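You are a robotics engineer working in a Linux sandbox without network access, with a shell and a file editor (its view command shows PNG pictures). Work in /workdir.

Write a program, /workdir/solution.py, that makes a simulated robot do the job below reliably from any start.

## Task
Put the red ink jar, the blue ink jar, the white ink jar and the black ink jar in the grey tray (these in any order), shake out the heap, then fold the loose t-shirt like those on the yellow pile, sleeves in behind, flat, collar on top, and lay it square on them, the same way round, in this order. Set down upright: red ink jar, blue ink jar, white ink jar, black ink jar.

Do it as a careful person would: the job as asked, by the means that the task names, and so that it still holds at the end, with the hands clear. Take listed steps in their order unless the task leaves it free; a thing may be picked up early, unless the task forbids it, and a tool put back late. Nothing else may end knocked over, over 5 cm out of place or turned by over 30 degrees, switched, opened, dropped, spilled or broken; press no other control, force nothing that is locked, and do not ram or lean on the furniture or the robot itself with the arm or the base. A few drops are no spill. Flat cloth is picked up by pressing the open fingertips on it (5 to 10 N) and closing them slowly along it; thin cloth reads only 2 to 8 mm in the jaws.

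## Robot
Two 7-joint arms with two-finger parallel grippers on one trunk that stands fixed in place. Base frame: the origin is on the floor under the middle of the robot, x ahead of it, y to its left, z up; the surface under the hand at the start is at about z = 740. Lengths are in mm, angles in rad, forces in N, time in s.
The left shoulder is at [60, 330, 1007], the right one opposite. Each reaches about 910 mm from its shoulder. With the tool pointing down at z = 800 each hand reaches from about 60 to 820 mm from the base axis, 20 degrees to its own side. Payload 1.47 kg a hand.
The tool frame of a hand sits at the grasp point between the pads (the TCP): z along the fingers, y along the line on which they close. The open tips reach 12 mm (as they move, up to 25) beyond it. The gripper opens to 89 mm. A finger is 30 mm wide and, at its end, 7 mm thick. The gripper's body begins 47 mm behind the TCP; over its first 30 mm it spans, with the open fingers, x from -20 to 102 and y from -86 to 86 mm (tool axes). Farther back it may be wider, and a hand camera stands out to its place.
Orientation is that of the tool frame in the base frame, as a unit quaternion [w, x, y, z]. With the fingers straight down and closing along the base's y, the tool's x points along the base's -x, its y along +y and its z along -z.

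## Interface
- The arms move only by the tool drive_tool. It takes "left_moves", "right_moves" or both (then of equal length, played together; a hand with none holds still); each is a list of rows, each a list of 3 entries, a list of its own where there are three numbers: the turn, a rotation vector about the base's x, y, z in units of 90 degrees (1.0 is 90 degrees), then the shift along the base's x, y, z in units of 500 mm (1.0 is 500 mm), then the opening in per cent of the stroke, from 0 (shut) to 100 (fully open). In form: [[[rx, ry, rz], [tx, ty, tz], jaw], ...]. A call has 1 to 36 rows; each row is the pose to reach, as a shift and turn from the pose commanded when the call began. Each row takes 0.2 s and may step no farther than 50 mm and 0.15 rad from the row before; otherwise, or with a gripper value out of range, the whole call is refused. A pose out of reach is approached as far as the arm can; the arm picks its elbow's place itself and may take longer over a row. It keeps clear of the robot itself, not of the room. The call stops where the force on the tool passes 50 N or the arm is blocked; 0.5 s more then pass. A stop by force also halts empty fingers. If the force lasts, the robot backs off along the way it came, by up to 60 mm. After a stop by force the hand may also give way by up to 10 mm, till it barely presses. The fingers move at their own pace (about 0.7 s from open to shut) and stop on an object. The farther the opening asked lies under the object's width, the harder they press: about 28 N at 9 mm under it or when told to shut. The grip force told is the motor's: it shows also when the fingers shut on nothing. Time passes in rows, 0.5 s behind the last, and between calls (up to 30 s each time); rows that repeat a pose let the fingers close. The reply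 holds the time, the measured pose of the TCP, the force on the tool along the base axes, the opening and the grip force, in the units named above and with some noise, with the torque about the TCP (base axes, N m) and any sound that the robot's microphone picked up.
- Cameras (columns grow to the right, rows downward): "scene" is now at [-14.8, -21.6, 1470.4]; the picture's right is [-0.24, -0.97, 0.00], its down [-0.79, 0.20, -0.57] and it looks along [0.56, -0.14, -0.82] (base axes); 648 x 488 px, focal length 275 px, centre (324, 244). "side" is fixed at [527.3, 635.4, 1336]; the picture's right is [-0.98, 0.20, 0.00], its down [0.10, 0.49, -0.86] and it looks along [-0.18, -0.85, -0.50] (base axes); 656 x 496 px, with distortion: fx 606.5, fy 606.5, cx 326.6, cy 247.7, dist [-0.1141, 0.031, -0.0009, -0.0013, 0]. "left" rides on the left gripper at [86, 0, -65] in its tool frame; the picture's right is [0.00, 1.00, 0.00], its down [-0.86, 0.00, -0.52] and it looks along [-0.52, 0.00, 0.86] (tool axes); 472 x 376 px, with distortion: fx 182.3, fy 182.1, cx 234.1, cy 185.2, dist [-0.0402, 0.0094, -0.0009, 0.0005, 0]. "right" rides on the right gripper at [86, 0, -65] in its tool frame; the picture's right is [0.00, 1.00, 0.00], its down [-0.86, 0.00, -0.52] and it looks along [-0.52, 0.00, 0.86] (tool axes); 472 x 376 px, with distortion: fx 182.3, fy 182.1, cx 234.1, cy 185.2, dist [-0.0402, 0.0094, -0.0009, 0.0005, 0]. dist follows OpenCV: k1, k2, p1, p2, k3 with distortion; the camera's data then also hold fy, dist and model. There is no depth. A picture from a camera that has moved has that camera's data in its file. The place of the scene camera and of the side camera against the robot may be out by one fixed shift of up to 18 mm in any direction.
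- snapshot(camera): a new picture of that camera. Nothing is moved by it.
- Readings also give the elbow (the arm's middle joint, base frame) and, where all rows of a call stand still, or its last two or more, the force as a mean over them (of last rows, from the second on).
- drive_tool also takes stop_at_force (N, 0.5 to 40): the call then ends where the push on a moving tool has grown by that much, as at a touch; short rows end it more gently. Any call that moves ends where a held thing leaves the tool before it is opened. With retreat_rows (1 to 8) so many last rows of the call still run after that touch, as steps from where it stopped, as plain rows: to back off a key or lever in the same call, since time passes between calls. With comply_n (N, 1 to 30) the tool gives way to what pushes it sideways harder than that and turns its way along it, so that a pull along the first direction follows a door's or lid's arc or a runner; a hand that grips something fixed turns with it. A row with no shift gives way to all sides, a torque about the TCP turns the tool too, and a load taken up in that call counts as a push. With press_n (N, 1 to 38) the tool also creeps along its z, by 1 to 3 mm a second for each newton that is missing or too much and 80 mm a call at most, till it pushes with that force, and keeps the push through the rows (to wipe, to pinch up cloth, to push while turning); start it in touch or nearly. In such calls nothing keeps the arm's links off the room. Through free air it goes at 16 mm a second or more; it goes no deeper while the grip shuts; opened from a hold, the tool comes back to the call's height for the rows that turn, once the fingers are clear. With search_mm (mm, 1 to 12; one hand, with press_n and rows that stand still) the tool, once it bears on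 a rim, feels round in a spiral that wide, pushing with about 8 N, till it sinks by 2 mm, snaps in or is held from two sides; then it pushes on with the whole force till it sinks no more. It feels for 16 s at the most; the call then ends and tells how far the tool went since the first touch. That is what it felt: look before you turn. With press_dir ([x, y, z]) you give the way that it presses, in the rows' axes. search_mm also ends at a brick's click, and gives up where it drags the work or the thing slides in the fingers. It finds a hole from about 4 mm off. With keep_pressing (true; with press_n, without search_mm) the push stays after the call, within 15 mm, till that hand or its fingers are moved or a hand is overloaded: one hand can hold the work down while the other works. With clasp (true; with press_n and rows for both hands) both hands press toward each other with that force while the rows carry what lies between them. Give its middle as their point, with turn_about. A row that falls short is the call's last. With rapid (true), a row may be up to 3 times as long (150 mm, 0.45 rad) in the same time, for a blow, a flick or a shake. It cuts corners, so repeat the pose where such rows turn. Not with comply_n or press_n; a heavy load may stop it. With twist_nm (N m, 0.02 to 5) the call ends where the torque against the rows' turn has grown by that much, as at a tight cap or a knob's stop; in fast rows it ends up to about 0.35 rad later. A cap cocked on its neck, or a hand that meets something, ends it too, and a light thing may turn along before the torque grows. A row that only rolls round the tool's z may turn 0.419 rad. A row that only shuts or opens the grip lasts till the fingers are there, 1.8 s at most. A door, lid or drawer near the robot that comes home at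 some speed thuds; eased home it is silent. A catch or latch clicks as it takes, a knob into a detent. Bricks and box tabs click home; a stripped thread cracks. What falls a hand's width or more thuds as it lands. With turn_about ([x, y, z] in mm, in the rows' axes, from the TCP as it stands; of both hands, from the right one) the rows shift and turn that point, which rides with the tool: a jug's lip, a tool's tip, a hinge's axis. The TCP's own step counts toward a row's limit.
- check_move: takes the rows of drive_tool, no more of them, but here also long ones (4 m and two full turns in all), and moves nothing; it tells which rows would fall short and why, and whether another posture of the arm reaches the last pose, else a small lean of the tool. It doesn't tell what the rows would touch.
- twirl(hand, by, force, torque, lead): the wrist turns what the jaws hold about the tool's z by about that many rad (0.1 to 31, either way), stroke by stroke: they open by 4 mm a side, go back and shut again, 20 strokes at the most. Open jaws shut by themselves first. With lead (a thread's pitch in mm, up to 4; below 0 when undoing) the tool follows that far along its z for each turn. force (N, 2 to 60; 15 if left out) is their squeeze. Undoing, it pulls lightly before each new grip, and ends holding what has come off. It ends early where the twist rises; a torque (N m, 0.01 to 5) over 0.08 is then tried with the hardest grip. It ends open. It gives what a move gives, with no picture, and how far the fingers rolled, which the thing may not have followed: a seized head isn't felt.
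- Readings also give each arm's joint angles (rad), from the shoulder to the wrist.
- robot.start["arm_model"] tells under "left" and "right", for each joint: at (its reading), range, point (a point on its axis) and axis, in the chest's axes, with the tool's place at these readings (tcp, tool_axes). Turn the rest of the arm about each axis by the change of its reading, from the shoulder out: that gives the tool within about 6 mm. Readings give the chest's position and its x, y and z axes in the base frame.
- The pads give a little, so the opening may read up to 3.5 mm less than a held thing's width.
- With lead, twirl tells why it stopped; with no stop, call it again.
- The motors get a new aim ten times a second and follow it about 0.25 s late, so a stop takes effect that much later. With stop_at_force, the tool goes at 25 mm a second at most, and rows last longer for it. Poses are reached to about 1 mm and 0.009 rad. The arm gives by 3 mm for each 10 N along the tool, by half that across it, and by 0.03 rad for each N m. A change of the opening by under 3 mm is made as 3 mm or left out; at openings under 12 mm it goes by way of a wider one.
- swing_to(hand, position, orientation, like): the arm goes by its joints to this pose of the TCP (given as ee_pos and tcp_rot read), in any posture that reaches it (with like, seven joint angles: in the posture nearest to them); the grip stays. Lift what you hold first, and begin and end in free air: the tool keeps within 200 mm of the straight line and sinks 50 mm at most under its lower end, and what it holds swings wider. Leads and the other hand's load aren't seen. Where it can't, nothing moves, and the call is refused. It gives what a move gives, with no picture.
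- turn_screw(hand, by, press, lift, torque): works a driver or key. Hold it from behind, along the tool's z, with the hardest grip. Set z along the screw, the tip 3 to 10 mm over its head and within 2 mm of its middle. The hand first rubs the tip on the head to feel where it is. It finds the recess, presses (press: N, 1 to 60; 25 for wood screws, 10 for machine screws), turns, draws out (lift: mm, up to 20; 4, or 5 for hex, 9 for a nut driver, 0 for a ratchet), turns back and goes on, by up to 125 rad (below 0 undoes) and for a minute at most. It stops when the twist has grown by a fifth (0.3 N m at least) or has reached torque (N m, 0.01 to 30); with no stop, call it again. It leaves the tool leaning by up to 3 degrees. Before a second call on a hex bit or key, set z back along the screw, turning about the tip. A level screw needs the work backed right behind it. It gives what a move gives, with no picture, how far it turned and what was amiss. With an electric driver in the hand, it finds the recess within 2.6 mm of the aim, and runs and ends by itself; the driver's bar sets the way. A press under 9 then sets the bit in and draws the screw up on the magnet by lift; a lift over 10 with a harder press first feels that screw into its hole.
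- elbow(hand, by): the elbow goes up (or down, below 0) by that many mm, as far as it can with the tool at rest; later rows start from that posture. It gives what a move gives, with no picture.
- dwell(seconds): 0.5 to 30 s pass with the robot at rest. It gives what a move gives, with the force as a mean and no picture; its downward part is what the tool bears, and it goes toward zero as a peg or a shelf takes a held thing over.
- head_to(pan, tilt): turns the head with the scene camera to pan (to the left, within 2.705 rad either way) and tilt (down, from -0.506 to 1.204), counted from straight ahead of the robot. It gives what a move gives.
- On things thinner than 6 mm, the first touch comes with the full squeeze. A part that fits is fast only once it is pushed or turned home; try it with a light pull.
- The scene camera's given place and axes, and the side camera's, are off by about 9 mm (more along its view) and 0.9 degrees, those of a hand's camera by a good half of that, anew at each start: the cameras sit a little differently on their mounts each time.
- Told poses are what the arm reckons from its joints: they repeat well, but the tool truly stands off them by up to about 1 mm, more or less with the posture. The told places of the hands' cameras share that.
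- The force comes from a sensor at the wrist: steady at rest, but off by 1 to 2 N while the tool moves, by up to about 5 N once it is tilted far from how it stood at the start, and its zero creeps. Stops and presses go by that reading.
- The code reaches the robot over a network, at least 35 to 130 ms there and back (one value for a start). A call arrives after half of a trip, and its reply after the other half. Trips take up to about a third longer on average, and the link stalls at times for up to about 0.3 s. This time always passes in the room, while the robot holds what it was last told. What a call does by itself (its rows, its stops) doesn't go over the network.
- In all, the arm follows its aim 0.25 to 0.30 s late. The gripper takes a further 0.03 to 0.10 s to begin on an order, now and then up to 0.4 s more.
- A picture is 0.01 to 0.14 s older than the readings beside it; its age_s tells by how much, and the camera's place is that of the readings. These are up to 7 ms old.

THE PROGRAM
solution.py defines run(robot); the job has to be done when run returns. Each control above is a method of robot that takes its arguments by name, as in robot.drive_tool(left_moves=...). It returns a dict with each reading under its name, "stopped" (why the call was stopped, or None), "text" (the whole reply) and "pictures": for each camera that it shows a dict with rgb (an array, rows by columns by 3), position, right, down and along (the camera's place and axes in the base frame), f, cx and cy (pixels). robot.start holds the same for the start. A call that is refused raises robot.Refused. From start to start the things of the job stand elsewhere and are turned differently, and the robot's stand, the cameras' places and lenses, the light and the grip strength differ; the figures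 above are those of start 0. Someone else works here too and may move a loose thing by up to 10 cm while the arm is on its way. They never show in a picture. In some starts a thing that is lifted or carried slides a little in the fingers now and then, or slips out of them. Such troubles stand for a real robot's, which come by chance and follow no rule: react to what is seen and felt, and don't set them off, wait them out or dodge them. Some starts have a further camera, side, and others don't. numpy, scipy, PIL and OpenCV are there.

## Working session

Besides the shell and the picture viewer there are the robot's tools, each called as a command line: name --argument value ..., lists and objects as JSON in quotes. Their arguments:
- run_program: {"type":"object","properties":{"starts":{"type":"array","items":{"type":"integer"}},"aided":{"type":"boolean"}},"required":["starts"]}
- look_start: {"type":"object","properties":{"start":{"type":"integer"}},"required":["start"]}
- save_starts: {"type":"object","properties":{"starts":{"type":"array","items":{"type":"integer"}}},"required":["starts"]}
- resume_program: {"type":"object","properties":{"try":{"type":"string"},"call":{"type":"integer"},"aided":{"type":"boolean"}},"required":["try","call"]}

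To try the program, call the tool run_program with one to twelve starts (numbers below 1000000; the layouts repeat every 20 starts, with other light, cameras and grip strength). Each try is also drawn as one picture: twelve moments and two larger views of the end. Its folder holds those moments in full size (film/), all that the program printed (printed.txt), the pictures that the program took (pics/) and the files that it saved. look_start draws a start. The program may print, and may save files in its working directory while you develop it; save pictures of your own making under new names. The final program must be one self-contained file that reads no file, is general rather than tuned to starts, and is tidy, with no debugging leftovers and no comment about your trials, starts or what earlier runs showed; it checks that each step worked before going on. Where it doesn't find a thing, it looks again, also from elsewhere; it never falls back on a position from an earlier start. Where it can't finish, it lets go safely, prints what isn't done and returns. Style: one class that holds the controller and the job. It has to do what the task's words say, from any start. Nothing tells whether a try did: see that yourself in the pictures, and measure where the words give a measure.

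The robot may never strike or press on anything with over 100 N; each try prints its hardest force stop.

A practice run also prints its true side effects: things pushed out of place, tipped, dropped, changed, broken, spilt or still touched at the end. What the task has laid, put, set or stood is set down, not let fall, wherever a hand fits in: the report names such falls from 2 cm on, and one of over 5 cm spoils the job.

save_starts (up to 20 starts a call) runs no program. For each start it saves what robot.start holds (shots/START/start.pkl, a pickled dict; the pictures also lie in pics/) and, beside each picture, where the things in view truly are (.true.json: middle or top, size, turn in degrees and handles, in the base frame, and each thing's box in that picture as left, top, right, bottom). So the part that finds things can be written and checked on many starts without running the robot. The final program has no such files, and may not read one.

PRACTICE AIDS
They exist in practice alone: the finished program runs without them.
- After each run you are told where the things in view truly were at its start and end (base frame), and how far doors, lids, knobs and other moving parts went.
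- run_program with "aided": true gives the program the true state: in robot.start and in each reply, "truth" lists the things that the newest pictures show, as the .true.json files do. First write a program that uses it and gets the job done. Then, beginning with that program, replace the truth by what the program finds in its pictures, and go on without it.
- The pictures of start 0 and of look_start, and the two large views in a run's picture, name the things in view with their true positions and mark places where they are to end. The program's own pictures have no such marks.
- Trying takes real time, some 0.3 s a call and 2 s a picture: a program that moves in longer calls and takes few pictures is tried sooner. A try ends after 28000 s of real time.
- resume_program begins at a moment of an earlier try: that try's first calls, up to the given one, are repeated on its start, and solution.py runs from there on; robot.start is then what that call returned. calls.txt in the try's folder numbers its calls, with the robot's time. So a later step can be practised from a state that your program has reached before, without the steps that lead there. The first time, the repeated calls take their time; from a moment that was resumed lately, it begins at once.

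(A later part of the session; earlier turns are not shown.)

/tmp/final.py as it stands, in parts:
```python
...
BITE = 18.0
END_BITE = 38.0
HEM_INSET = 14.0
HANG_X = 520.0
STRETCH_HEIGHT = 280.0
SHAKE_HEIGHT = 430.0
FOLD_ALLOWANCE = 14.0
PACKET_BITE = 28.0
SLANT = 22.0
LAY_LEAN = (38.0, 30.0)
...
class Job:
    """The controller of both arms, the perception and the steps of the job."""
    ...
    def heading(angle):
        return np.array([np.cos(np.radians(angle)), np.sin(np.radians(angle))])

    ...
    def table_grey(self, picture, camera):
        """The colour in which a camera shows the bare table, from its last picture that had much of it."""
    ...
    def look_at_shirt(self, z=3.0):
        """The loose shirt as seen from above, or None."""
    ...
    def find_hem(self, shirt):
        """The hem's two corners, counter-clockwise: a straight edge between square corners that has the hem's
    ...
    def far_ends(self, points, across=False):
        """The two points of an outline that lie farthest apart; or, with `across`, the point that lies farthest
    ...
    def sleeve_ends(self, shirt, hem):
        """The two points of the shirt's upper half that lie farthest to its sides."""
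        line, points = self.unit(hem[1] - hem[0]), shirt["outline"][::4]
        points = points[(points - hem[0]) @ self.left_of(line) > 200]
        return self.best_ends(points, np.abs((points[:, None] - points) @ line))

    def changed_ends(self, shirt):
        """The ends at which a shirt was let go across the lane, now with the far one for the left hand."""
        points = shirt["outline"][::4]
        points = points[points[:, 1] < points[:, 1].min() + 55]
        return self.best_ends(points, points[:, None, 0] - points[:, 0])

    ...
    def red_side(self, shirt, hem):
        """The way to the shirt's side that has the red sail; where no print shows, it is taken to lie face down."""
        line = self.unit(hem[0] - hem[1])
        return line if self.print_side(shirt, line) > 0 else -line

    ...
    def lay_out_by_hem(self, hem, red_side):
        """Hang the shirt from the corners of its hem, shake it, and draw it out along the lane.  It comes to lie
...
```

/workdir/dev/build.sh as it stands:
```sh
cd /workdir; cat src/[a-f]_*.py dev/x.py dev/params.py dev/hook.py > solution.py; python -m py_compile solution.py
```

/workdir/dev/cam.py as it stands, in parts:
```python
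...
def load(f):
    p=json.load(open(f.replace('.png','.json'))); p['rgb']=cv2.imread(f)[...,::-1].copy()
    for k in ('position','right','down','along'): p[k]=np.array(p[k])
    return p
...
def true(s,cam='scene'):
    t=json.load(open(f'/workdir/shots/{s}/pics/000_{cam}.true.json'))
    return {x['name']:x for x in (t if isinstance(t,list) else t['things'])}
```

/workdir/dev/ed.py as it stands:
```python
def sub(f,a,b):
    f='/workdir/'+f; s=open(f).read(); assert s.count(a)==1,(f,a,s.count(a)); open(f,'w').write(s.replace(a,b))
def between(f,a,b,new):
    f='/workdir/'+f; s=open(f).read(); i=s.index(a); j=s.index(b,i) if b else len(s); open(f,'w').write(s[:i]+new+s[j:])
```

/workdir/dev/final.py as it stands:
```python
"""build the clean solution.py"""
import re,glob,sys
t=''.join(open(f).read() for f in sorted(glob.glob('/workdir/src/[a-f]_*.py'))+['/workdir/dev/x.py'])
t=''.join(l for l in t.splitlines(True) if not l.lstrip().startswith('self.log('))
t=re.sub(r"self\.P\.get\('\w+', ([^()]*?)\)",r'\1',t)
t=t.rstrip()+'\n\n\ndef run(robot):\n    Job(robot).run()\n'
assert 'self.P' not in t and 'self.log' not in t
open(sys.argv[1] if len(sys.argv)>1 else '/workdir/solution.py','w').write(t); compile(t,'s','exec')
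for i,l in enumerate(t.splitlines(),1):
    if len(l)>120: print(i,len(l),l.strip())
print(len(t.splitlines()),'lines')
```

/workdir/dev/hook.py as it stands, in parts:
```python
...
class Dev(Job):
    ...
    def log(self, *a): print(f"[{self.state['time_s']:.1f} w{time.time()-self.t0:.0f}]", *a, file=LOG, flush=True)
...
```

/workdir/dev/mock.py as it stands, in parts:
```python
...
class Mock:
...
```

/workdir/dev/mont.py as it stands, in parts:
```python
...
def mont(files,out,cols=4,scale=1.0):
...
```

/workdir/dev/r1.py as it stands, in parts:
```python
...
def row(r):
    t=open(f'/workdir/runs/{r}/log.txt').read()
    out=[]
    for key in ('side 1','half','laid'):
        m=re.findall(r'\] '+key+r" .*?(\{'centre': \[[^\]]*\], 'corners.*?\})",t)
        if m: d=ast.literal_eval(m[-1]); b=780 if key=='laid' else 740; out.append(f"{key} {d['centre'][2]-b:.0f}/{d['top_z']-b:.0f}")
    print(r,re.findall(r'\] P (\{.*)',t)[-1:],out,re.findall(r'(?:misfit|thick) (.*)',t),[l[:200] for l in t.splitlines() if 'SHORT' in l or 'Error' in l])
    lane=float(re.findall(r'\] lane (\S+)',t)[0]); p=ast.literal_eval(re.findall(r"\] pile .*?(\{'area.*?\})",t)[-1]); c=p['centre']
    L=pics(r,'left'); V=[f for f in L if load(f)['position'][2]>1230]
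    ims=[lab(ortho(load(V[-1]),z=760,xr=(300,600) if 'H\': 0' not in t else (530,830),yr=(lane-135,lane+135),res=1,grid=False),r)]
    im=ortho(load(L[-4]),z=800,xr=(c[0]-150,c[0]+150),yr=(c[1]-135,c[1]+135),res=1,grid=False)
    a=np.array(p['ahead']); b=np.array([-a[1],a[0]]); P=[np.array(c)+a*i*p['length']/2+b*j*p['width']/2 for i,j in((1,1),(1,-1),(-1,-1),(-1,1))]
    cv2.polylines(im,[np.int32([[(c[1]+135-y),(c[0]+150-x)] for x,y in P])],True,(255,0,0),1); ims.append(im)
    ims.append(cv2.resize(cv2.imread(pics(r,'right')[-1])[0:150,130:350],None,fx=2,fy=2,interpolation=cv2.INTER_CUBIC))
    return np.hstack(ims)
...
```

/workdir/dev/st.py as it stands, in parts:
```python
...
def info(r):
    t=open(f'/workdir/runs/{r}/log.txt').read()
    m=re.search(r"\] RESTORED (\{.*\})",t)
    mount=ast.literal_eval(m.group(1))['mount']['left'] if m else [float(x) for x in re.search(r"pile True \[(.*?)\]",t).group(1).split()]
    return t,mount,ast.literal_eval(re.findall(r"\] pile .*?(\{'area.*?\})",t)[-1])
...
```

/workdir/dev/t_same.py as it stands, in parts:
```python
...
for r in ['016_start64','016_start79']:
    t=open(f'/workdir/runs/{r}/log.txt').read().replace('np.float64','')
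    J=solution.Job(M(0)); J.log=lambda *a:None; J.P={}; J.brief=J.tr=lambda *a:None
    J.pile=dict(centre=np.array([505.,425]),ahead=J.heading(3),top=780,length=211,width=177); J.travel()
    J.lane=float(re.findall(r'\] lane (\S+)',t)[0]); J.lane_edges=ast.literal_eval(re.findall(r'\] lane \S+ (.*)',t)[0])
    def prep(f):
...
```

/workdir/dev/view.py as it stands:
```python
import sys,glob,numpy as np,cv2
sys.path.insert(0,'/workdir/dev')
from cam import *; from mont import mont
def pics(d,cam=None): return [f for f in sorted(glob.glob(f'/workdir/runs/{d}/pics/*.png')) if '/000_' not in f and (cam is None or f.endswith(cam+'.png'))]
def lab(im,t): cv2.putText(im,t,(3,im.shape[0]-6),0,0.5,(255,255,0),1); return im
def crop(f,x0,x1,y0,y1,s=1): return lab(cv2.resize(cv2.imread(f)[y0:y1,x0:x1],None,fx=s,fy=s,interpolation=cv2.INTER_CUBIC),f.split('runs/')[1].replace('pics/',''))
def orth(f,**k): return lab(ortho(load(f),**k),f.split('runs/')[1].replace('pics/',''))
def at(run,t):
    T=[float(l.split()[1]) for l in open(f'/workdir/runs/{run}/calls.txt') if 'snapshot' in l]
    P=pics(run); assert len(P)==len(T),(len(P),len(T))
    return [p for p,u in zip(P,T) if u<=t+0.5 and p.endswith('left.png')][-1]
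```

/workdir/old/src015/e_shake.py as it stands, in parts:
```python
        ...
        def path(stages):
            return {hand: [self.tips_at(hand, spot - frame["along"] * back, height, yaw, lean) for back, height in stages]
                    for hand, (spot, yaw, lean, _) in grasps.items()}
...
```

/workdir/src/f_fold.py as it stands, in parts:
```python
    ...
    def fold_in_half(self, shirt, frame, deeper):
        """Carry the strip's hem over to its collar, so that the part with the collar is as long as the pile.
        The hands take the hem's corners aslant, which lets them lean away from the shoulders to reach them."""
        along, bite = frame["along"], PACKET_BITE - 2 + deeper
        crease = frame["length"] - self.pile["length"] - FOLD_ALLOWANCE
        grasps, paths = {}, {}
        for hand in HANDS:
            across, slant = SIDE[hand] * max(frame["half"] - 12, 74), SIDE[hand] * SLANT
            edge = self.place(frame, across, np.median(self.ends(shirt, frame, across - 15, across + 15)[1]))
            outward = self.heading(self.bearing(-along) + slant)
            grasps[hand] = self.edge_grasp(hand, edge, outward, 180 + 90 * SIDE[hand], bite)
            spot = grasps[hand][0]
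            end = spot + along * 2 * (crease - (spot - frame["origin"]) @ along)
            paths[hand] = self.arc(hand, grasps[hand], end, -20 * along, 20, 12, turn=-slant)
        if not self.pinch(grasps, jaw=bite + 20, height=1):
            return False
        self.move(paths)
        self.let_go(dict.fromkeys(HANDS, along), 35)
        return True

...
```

```bash
cd /workdir; cut -c1-330 runs/023_start62/log.txt | grep -v "swing ok"; cat > /tmp/v.py <<'E'
import sys,re; sys.path.insert(0,'/workdir/dev')
from view import *
P=pics('023_start62'); print(P[-8:])
ims=[orth(P[-7],z=755,xr=(280,600),yr=(-100,220),res=0.8), orth(P[-5],z=797,xr=(360,680),yr=(240,560),res=0.8), cv2.resize(cv2.imread(P[-1]),(502,400))]
mont(ims,'/tmp/a.png',3)
E
python /tmp/v.py
```

```text
[307.4 w0] P 4 {}
[307.4 w0] RESTORED {'table': {'left': 739.8599999999999, 'right': 739.77}, 'mount': {'right': [-0.0, 1.04, -9.64, 0.23, -0.09, 0.04], 'left': [-1.58, 3.22, -6.59, -0.11, -0.11, 0.38]}, 'pile': {'area': 35429.6, 'centre': [510.4, 402.2], 'ahead': [0.999, -0.034], 'width': 176.3, 'length': 212.0, 'top': 780.5}, 'lane': 59.5101483
[307.4 w0] P {}
[307.4 w0] pile {'area': 35429.6, 'centre': [510.4, 402.2], 'ahead': [0.999, -0.034], 'width': 176.3, 'length': 212.0, 'top': 780.5}
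[307.4 w0] lane 59.510148340371885 (-191.45454545454547, 310.47484213528924)
[308.4 w3]   strip [-79.0, -82.0, -85.0, -87.0, -88.0, -90.0, -90.0] [99.0, 98.0, 92.0, 86.0, 80.0, 78.0, 80.0]
[308.4 w3] side 1 {'half': 86.2, 'origin': [751.9, 67.1], 'along': [-0.999, -0.053], 'length': 430.1} {'centre': [527.0, 55.0, 748.0], 'corners': [[339.0, 138.0, 747.0], [332.0, -29.0, 745.0], [759.0, -19.0, 745.0], [748.0, 158.0, 748.0]], 'top_z': 782.0, 'own_corners': [[742.0, 102.0, 754.0], [752.0, 32.0, 758.0], [464.0, 22.0,
[311.4 w18]     pinch<fold_in_half ok | L [746, 142, 779, 295, 1, -2] F[0.1, -0.4, -0.3] o45.6 g0.1 E[331, 244, 1096] | R [750, -13, 782, 71, 6, 19] F[-0.1, 0.1, 0.2] o46.4 g0.1 E[331, -230, 1080]  
[313.8 w50]     pinch<fold_in_half ok | L [725, 131, 770, 295, 1, -3] F[-0.4, -0.8, 3.6] o4.8 g6.8 E[320, 237, 1118] | R [729, -6, 773, 71, 7, 19] F[0.4, 0.4, 3.2] o3.6 g28.5 E[322, -229, 1106]  
[317.8 w99]     fold_in_half<fold_strip ok | L [355, 112, 785, 273, 20, 1] F[0.5, -0.2, 0.2] o4.4 g6.0 E[1, 204, 1270] | R [364, -18, 786, 93, 20, 1] F[0.2, 0.2, 0.2] o3.6 g27.6 E[116, -250, 1288]  
[319.2 w113]     let_go<fold_in_half ok | L [328, 109, 856, 273, 20, 1] F[0.6, -0.4, -0.1] o34.5 g0.1 E[-108, 244, 1237] | R [335, -19, 856, 93, 20, 1] F[-0.3, 0.3, -0.2] o34.5 g0.1 E[84, -322, 1304]  
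[328.9 w132] half {'area': 35797.5, 'centre': [430.3, 49.0], 'ahead': [-0.999, -0.033], 'width': 178.0, 'length': 209.7} {'centre': [442.0, 50.0, 754.0], 'corners': [[336.0, 139.0, 745.0], [331.0, -29.0, 744.0], [535.0, -36.0, 762.0], [533.0, 141.0, 762.0]], 'top_z': 780.0, 'own_corners': [[344.0, 74.0, 746.0], [348.0, 11.0, 761
[328.9 w132]   misfit 4 178 210
[336.7 w155]     pinch<take_edge ok | L [530, 121, 780, 272, 0, 0] F[0.0, -0.4, -0.2] o49.7 g0.3 E[224, 282, 1251] | R [535, -25, 783, 92, -1, 22] F[-0.3, 0.2, 0.4] o50.1 g0.0 E[237, -266, 1238]  
[338.5 w185]     pinch<take_edge ok | L [509, 120, 773, 272, 0, 0] F[1.8, -0.2, 6.3] o7.2 g27.8 E[214, 281, 1257] | R [512, -26, 774, 92, 0, 22] F[0.6, 1.6, 4.0] o7.2 g27.9 E[230, -268, 1244]  
[338.5 w185]   run 182 182
[343.6 w267]     lay_on_pile<put_on_pile ok | L [594, 468, 1010, 268, 38, -1] F[0.0, -0.9, 0.3] o6.4 g27.6 E[68, 392, 1298] | R [588, 321, 1013, 88, 41, 23] F[0.0, 1.0, -0.2] o6.8 g27.7 E[178, -84, 1127]  
[346.5 w313]     lay_on_pile<put_on_pile ok | L [417, 475, 813, 268, 31, -1] F[0.7, -1.7, 7.6] o6.8 g27.7 E[44, 430, 1287] | R [411, 328, 815, 88, 31, 21] F[0.8, 0.9, 3.1] o7.2 g28.1 E[74, -61, 1134]  
[348.1 w328]     let_go<lay_on_pile ok | L [386, 476, 882, 268, 30, -1] F[0.5, -0.2, -0.3] o29.6 g0.0 E[-68, 372, 1272] | R [380, 329, 886, 88, 31, 21] F[0.0, 0.2, 0.5] o30.0 g0.2 E[46, -82, 1171]  
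[356.5 w341] laid {'area': 39117.4, 'centre': [513.7, 401.1], 'ahead': [0.997, -0.075], 'width': 183.1, 'length': 223.4} {'centre': [502.0, 402.0, 796.0], 'corners': [[400.0, 321.0, 806.0], [611.0, 316.0, 786.0], [626.0, 487.0, 783.0], [415.0, 492.0, 798.0]], 'top_z': 823.0, 'own_corners': [[588.0, 451.0, 790.0], [561.0, 347.0, 
[356.5 w341]   misfit 8 183 223
[356.5 w341]   aside 9
[363.8 w357]   thick 1.0 [31.  40.  41.5 43. ] 42.5
['/workdir/runs/023_start62/pics/236_left.png', '/workdir/runs/023_start62/pics/246_left.png', '/workdir/runs/023_start62/pics/249_left.png', '/workdir/runs/023_start62/pics/263_left.png', '/workdir/runs/023_start62/pics/266_left.png', '/workdir/runs/023_start62/pics/269_left.png', '/workdir/runs/023_start62/pics/272_left.png', '/workdir/runs/023_start62/pics/276_right.png']
```

View /tmp/a.png

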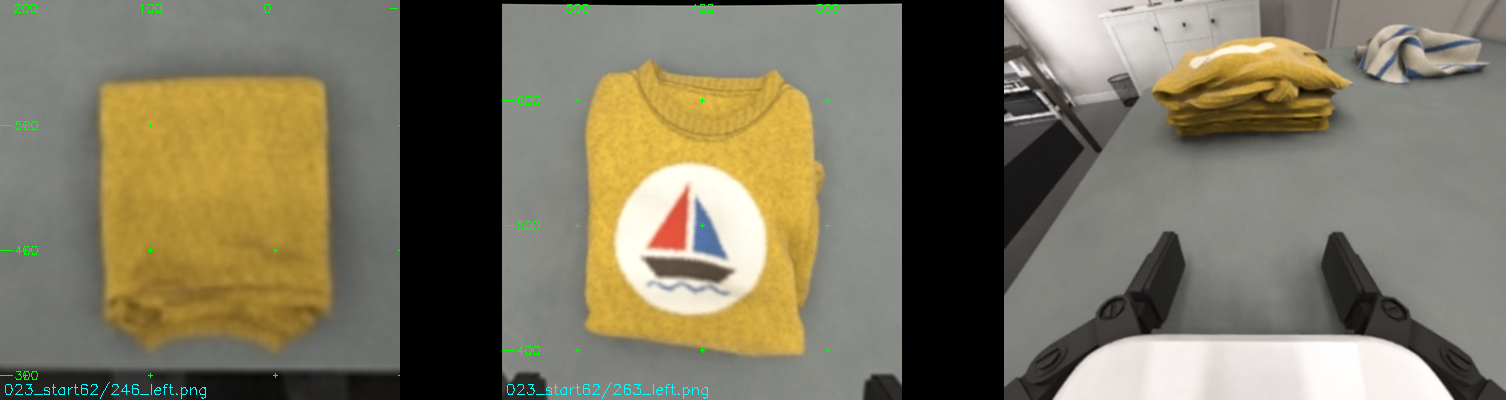

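```bash
cd /workdir; cat dev/t_wall.py; grep -h "HARD" runs/0{09,10,11,12,13,14,15,16,22}*/log.txt | cut -c1-170 | awk '$4>20' | head -30; cat dev/seq.py; cat dev/mock.py | head -40
```

```text
import sys; sys.path.insert(0,'/workdir/dev')
from kmock import *
import json,glob,time
np.set_printoptions(suppress=True,linewidth=200)
for k in map(int,sys.argv[1:]):
    tr={t['name'].split()[0]:t for f in glob.glob(f'/workdir/shots/{k}/pics/*scene.true.json') for t in json.load(open(f))['things'] if 'ink jar' in t['name'] or t['name']=='grey tray'}
    M=KMock(k); M.worst=700; J=solution.Job(M); J.log=lambda *a:0; J.P={}
    lids={c:np.array(tr[c]['centre'][:2]) for c in solution.JAR_COLOURS}; c=np.array(tr['grey']['centre'][:2]); a=tr['grey']['yaw']
    tray=dict(centre=c,angle=a,corners=np.array([c+2**.5*J.heading(a+45+90*q)*75 for q in range(4)]))
    J.find_lids=lambda *a:dict(lids); J.find_tray=lambda *a:tray; J.holds_jar=lambda:True; J.lid_marks=lambda *a:None
    cal=J.calibrate; J.calibrate=lambda *a:cal(*a) or True
    cj=J.carry_jar
    def carry(xy,slot,others):
        n=min(lids,key=lambda n:np.linalg.norm(lids[n]-xy)); r=cj(xy,slot,list(others)); lids[n]=slot; return r
    J.carry_jar=carry; J.jar_stands_at=lambda xy:J.touch('right',xy,50) or True
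    t=time.time(); J.travel(); M.ev=[]; print(k,J.put_jars_in_tray(),round(M.st['time_s'])); M.report()
[46.6 w62]     HARD 35 swing [[48.0, 331.0, 1304.0], [-62.0, -393.0, 1271.0]]
[122.9 w193]     HARD 55 ['carry_jar', 'put_jars_in_tray'] [[48.0, 331.0, 1304.0], [171.0, -383.0, 1278.0]]
[48.9 w78]     HARD 56 ['travel', 'look_from'] [[48.0, 331.0, 1304.0], [-38.0, -396.0, 1280.0]]
[69.2 w104]     HARD 44 ['carry_jar', 'put_jars_in_tray'] [[48.0, 331.0, 1304.0], [246.0, -397.0, 1230.0]]
[136.2 w206]     HARD 55 ['carry_jar', 'put_jars_in_tray'] [[48.0, 331.0, 1304.0], [182.0, -397.0, 1270.0]]
[45.0 w75]     HARD 35 swing [[48.0, 332.0, 1304.0], [-37.0, -395.0, 1281.0]]
[98.8 w170]     HARD 53 ['carry_jar', 'put_jars_in_tray'] [[48.0, 332.0, 1304.0], [207.0, -384.0, 1260.0]]
[125.5 w209]     HARD 50 ['carry_jar', 'put_jars_in_tray'] [[49.0, 331.0, 1304.0], [217.0, -398.0, 1251.0]]
[142.7 w236]     HARD 328 swing [[47.0, 331.0, 1304.0], [-0.0, -385.0, 1293.0]]
[154.6 w241]     HARD 46 swing [[47.0, 331.0, 1304.0], [-18.0, -390.0, 1288.0]]
[156.8 w245]     HARD 72 ['travel', 'look_from'] [[47.0, 331.0, 1304.0], [-30.0, -390.0, 1284.0]]
[45.9 w64]     HARD 70 ['travel', 'look_from'] [[48.0, 331.0, 1304.0], [-41.0, -397.0, 1279.0]]
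[44.2 w61]     HARD 67 ['travel', 'look_from'] [[47.0, 332.0, 1304.0], [-44.0, -398.0, 1277.0]]
[43.7 w70]     HARD 59 ['travel', 'look_from'] [[48.0, 331.0, 1304.0], [-38.0, -398.0, 1279.0]]
[44.2 w70]     HARD 36 swing [[48.0, 332.0, 1304.0], [-45.0, -390.0, 1279.0]]
[118.1 w201]     HARD 56 ['carry_jar', 'put_jars_in_tray'] [[48.0, 332.0, 1304.0], [182.0, -386.0, 1273.0]]
[46.8 w68]     HARD 59 swing [[48.0, 331.0, 1304.0], [-82.0, -443.0, 1243.0]]
[49.3 w72]     HARD 74 ['travel', 'look_from'] [[49.0, 331.0, 1304.0], [-98.0, -441.0, 1234.0]]
import sys; sys.path.insert(0,'/workdir/dev')
from view import *
def views(r):
    fs=[f for f in pics(r,'left') if load(f)['position'][2]>1230]
    out=[]
    for f in fs:
        p=load(f)['position']
        if abs(p[0]-550)<12: out.append(f)
    return out
def show(runs,first=1,cols=7,res=2.5,out='/tmp/a.png'):
    ims=[]
    for r in runs:
        row=[lab(ortho(load(f),xr=(270,810),yr=(-230,340),res=res),r[4:]+' '+f.split('/')[-1][:3]) for f in views(r)[first:][:cols]]
        ims+=row+[np.zeros((10,10,3),np.uint8)]*(cols-len(row))
    mont(ims,out,cols)
if __name__=='__main__': show([f'{sys.argv[1]}_start{s}' for s in sys.argv[3:]],int(sys.argv[2]))
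import sys; sys.path.insert(0,'/workdir/dev'); sys.path.insert(0,'/workdir')
import numpy as np, os
from view import *
from scipy.spatial.transform import Rotation as Rot
os.makedirs('/tmp/mock',exist_ok=True); os.chdir('/tmp/mock')
import solution
class Mock:
    class Refused(Exception): pass
    def __init__(s,k=0):
        s.start=start(k); s.st=dict(s.start); s.t=0; s.pics=[]; s.cloth=3.0
    def drive_tool(s,left_moves=None,right_moves=None,rapid=False,**kw):
        for h,m in (('left',left_moves),('right',right_moves)):
            if m is None: continue
            assert 1<=len(m)<=36
            p0=np.array(s.st[h+'_ee_pos'],float); w,x,y,z=s.st[h+'_tcp_rot']; r0=Rot.from_quat([x,y,z,w]); pp,rp=p0,r0
            for r,t,j in m:
                p=p0+np.array(t)*500; R=Rot.from_rotvec(np.array(r)*np.pi/2)*r0
                assert np.linalg.norm(p-pp)<=(150 if rapid else 50) and (R*rp.inv()).magnitude()<=(.45 if rapid else .15),(h,p-pp,(R*rp.inv()).magnitude())
                fz=R.apply([0,0,1]); w_=p-fz*247-[60,330 if h=='left' else -330,1007]; d=np.hypot(w_@fz,np.linalg.norm(np.cross(w_,fz))-76)
                if d>s.worst: print('   far',h,p.round(),round(d))
                pp,rp=p,R
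            x,y,z,w=rp.as_quat(); s.st[h+'_ee_pos']=pp; s.st[h+'_tcp_rot']=[w,x,y,z]; s.st[h+'_opening']=max(j*.89,s.cloth)
        s.st['time_s']+=0.2*len(left_moves or right_moves)+0.6
        return dict(s.st,stopped=None)
    worst=642
    def snapshot(s,camera): return dict(s.st,pictures={camera:s.pics.pop(0) if s.pics else s.start['pictures'][camera]})
    def swing_to(s,hand,position,orientation,like):
        s.st[hand+'_ee_pos']=np.array(position); s.st[hand+'_tcp_rot']=orientation; s.st['time_s']+=2; s.st['text']=''
        if s.verbose: print('   swing',hand,np.round(position),np.round(like,2))
        return dict(s.st,stopped=None)
    verbose=False
    def elbow(s,**k): return dict(s.st)
    def head_to(s,**k): return dict(s.st)
def P(p): return dict(p,mount=np.zeros(6),free=np.ones(p['rgb'].shape[:2],np.uint8))
```

```bash
cd /workdir; cat > /tmp/e.py <<'E'
import re,glob,numpy as np,sys
for d in sorted(glob.glob('runs/022_start*')+glob.glob('runs/023*')):
    t=open(d+'/log.txt').read()
    L=np.array([eval(m) for m in re.findall(r'\| L [^|\n]*? E(\[[^\]]*\])',t)]); R=np.array([eval(m) for m in re.findall(r'\| R [^|\n]*? E(\[[^\]]*\])',t)])
    print(d[5:],'L minx',L[L[:,0].argmin()],'maxy',L[L[:,1].argmax()],'R minx',R[R[:,0].argmin()],'miny',R[R[:,1].argmin()])
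E
python /tmp/e.py
cat > dev/t_room.py <<'E'
import sys,pickle,re,ast,time; sys.path.insert(0,'/workdir/dev')
from mock import *
for r in sys.argv[1:]:
    t=open(f'/workdir/runs/{r}/log.txt').read().replace('np.float64','')
    J=solution.Job(Mock(0)); J.log=lambda *a:None; J.P={}
    J.pile={k:np.array(v) for k,v in ast.literal_eval(re.findall(r"\] pile .*?(\{'area.*?\})",t)[0]).items()}
    J.lane=float(re.findall(r'\] lane (\S+)',t)[0]); J.lane_edges=ast.literal_eval(re.findall(r'\] lane \S+ (.*)',t)[0])
    tr=ast.literal_eval(re.findall(r"  tray (\{.*?\})",t)[-1]); c=np.array(tr['centre'])
    import json
    k=int(r.split('start')[1])%20
    jars=[x['centre'][:2] for f in glob.glob(f'/workdir/shots/{k}/pics/*scene.true.json') for x in json.load(open(f))['things'] if 'ink jar' in x['name']]
    side=np.vstack([np.array(jars)+[0,42],[c+2**.5*J.heading(tr['angle']+45+90*q)*75 for q in range(4)]])
    far=side+[0,-1000]
    out=[]
    for tt,act in re.findall(r'\[(\S+) w\d+\] +ACT (\w+)',t):
        p=P(load(at(r,float(tt)))); p['mount']=np.array(re.findall(r'pile True \[(.*?)\]',t)[0].split(),float); p['grey']=J.table_grey(p,'left')
        J.look_from=lambda *a:p; s=J.look_at_shirt(); hem=J.find_hem(s); res=[]
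        for ts in (far,side):
            J.tray_side=ts; t0=time.time()
            if act=='hem':
                J.take_edge=lambda *a,**k: res.append('ok'); n=len(res); J.lay_out_by_hem(hem,J.red_side(s,hem))
                if len(res)==n: res.append('NO')
            elif act=='swap': res.append(J.changed_ends(s))
            elif act=='sleeves': res.append(J.sleeve_ends(s,hem))
            elif act[:4]=='ends': res.append(J.far_ends(s['outline'],across=int(act[4])))
        dt=time.time()-t0
        if not res: out.append('dr')
        elif act=='hem': out.append('he' if res[0]==res[1] else f'he:{res[1]}@{tt}')
        else:
            d=0 if res[0] is None and res[1] is None else 999 if res[0] is None or res[1] is None else np.abs(res[0]-res[1]).max()
            out.append(act[:2]+(f':{d:.0f}@{tt}' if d>0 else '')+(f'[{dt:.0f}s]' if dt>3 else ''))
    print(r,*out,flush=True)
E
echo "PARAMS = {}" > dev/params.py; sh dev/build.sh; timeout 560 python dev/t_room.py 022_start{84,81,92,89,95} 016_start{64,62,79,69}
```

```text
022_start80 L minx [ -95  331 1261] maxy [  31  369 1301] R minx [ -41 -233 1270] miny [ 182 -334 1278]
022_start81 L minx [ -84  324 1267] maxy [ 230  373 1247] R minx [ -97 -202 1225] miny [ 199 -335 1270]
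022_start82 L minx [ -70  310 1274] maxy [  47  429 1287] R minx [ -50 -229 1265] miny [ 183 -332 1278]
022_start84 L minx [ -21  343 1293] maxy [  83  365 1302] R minx [  11 -183 1261] miny [  76 -331 1304]
022_start85 L minx [ -20  314 1293] maxy [ 226  356 1253] R minx [   7 -186 1262] miny [ 194 -335 1273]
022_start86 L minx [ -39  338 1288] maxy [  56  389 1299] R minx [  14 -189 1265] miny [ 187 -337 1276]
022_start88 L minx [ -60  321 1279] maxy [  70  379 1300] R minx [ -40 -224 1266] miny [ 243 -331 1242]
022_start89 L minx [ -98  312 1259] maxy [ -15  398 1287] R minx [-100 -211 1228] miny [ 211 -347 1263]
022_start90 L minx [ -75  335 1272] maxy [  63  391 1298] R minx [ -82 -204 1236] miny [  48 -331 1304]
022_start91 L minx [ -94  376 1258] maxy [  13  437 1281] R minx [ -19 -230 1276] miny [ 233 -335 1249]
022_start92 L minx [ -63  359 1276] maxy [  44  425 1289] R minx [  10 -188 1264] miny [ 185 -329 1277]
022_start95 L minx [ -87  240 1249] maxy [  54  386 1299] R minx [ -39 -204 1258] miny [ 180 -330 1280]
023_start62 L minx [-108  244 1237] maxy [  44  430 1287] R minx [  46  -82 1171] miny [  84 -322 1304]
022_start84 en sw:6@227.9 he en en en:204@470.2 en en he sl he en en en:264@663.7 sw:153@689.3 en en en:24@763.1 en:82@773.8 dr en en he sl he sl heTraceback (most recent call last):
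  File "/workdir/dev/t_room.py", line 21, in <module>
    J.take_edge=lambda *a,**k: res.append('ok'); n=len(res); J.lay_out_by_hem(hem,J.red_side(s,hem))
                                                                                  ~~~~~~~~~~^^^^^^^
  File "/workdir/solution.py", line 907, in red_side
    line = self.unit(hem[0] - hem[1])
                     ~~~^^^
TypeError: 'NoneType' object is not subscriptable
```

```bash
cd /workdir; sed -i "s/; res=\[\]$/; res=[]\n        if hem is None and act in ('hem','sleeves'): out.append('?'); continue/" dev/t_room.py; (timeout 250 python dev/t_room.py 022_start{81,92,89} 016_start64 & timeout 250 python dev/t_room.py 022_start95 016_start{62,79,69} ; wait) 2>&1 | tail -20
```

```text
022_start81 en he en ? en en en:114@528.0 he en en:212@739.7 he:NO@762.7 sl en he:NO@823.7 sl he
022_start95 en he he en en en en en en en sw en en sw he sl sw en sw en he
016_start62 en he
022_start92 en he en en en:24@476.1 en:24@487.1 en en he sl sw he
016_start79 en en en en en he:NO@311.8 sl he
016_start69 en he sl he
022_start89 en sw he en en he sl he
016_start64 en he sl:24@258.2 he
```

```bash
cd /workdir; python - <<'E'
import sys; sys.path.insert(0,'dev')
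from ed import *
sub('src/f_fold.py','PACKET_BITE - 2 + deeper','HEM_BITE + deeper')
sub('src/a_head.py','END_BITE = 38.0\n','END_BITE = 38.0\nHEM_BITE = 26.0\nPACKET_BITE = 28.0\n')
sub('src/a_head.py','FOLD_ALLOWANCE = 14.0\nPACKET_BITE = 28.0\n','FOLD_ALLOWANCE = 14.0\n')
E
python dev/final.py; python -m pyflakes solution.py 2>&1 | head; grep -n "#" solution.py | grep -v "# ---"; python - <<'E'
import re,ast
t=open('/workdir/solution.py').read()
for n in re.findall(r'def (\w+)',t)+re.findall(r'^([A-Z_]+) =',t,re.M):
    if len(re.findall(r'\b'+n+r'\b',t))<2: print('unused',n)
for n in set(re.findall(r'self\.(\w+)\(',t)):
    if 'def '+n not in t: print('missing',n)
E
sed -n '/-- the job/,$p' solution.py; cp solution.py old/final_024.py; rm -rf old/src024; cp -r src old/src024; cp dev/x.py old/src024/
```

```text
1297 lines
python3.13: No module named pyflakes
unused __init__
unused TRAY_FLOOR
    # ------------------------------------------------------------------- the job

    def put_on_pile(self, packet):
        """Lay the folded shirt on the pile, where that is now; True if it lies there neatly."""
        for _ in range(3):
            self.pile.update(self.folded_shirt(self.pile["centre"], self.pile["top"] - 8) or {})
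            if self.lay_on_pile(packet):
                return self.lies_on_pile()
            packet = self.look_at_packet(packet["ahead"])
            if packet is None:
                break
        return False

    def work(self):
        """Take the steps in their order and tick them off; stop at one that cannot be done."""
        self.state.update(self.robot.head_to(pan=0.1, tilt=0.85))
        if not (self.feel_table() and self.put_jars_in_tray()):
            return
        self.done = 1
        if not self.measure_pile():
            return
        self.find_lane()
        self.tidy_shirt()

    def tidy_shirt(self):
        """Shake the shirt out, fold it and lay it on the pile; begin afresh where the result is not neat."""
        for goes_left in (3, 2, 1, 0):
            opened = self.shake_out()
            self.done = 2 if opened else 1
            if not opened:
                return
            strip = self.fold_sides(*opened)
            packet = strip and self.fold_strip(*strip)
            if packet:
                self.done = 4 if self.put_on_pile(packet) else 3
                if self.done == 4 or not goes_left:
                    return
                self.take_off_pile()

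    def run(self):
        try:
            self.work()
            self.travel()
        except Exception as error:
            print(f"Stopped by {error!r}")
            self.let_go_safely()
        finally:
            if self.done < len(STEPS):
                print("Not done: " + "; ".join(STEPS[self.done:]))

    def let_go_safely(self):
        """Set down whatever the hands hold and take them clear."""
        if self.lane is not None:
            self.set_down()
        elif self.holds_jar():
            self.lower_jar(self.table["right"] + TRAY_RIM)
            self.move({"right": [self.shifted("right", jaw=58)]})
        self.travel()


def run(robot):
    Job(robot).run()
```

```bash
cd /workdir; sed -i '/^TRAY_FLOOR/d' src/a_head.py; python dev/final.py; cp solution.py old/final_024.py; cp src/a_head.py old/src024/; md5sum solution.py
```

```text
1296 lines
c82bac596cdc55b97dcb23175533f708  solution.py
```

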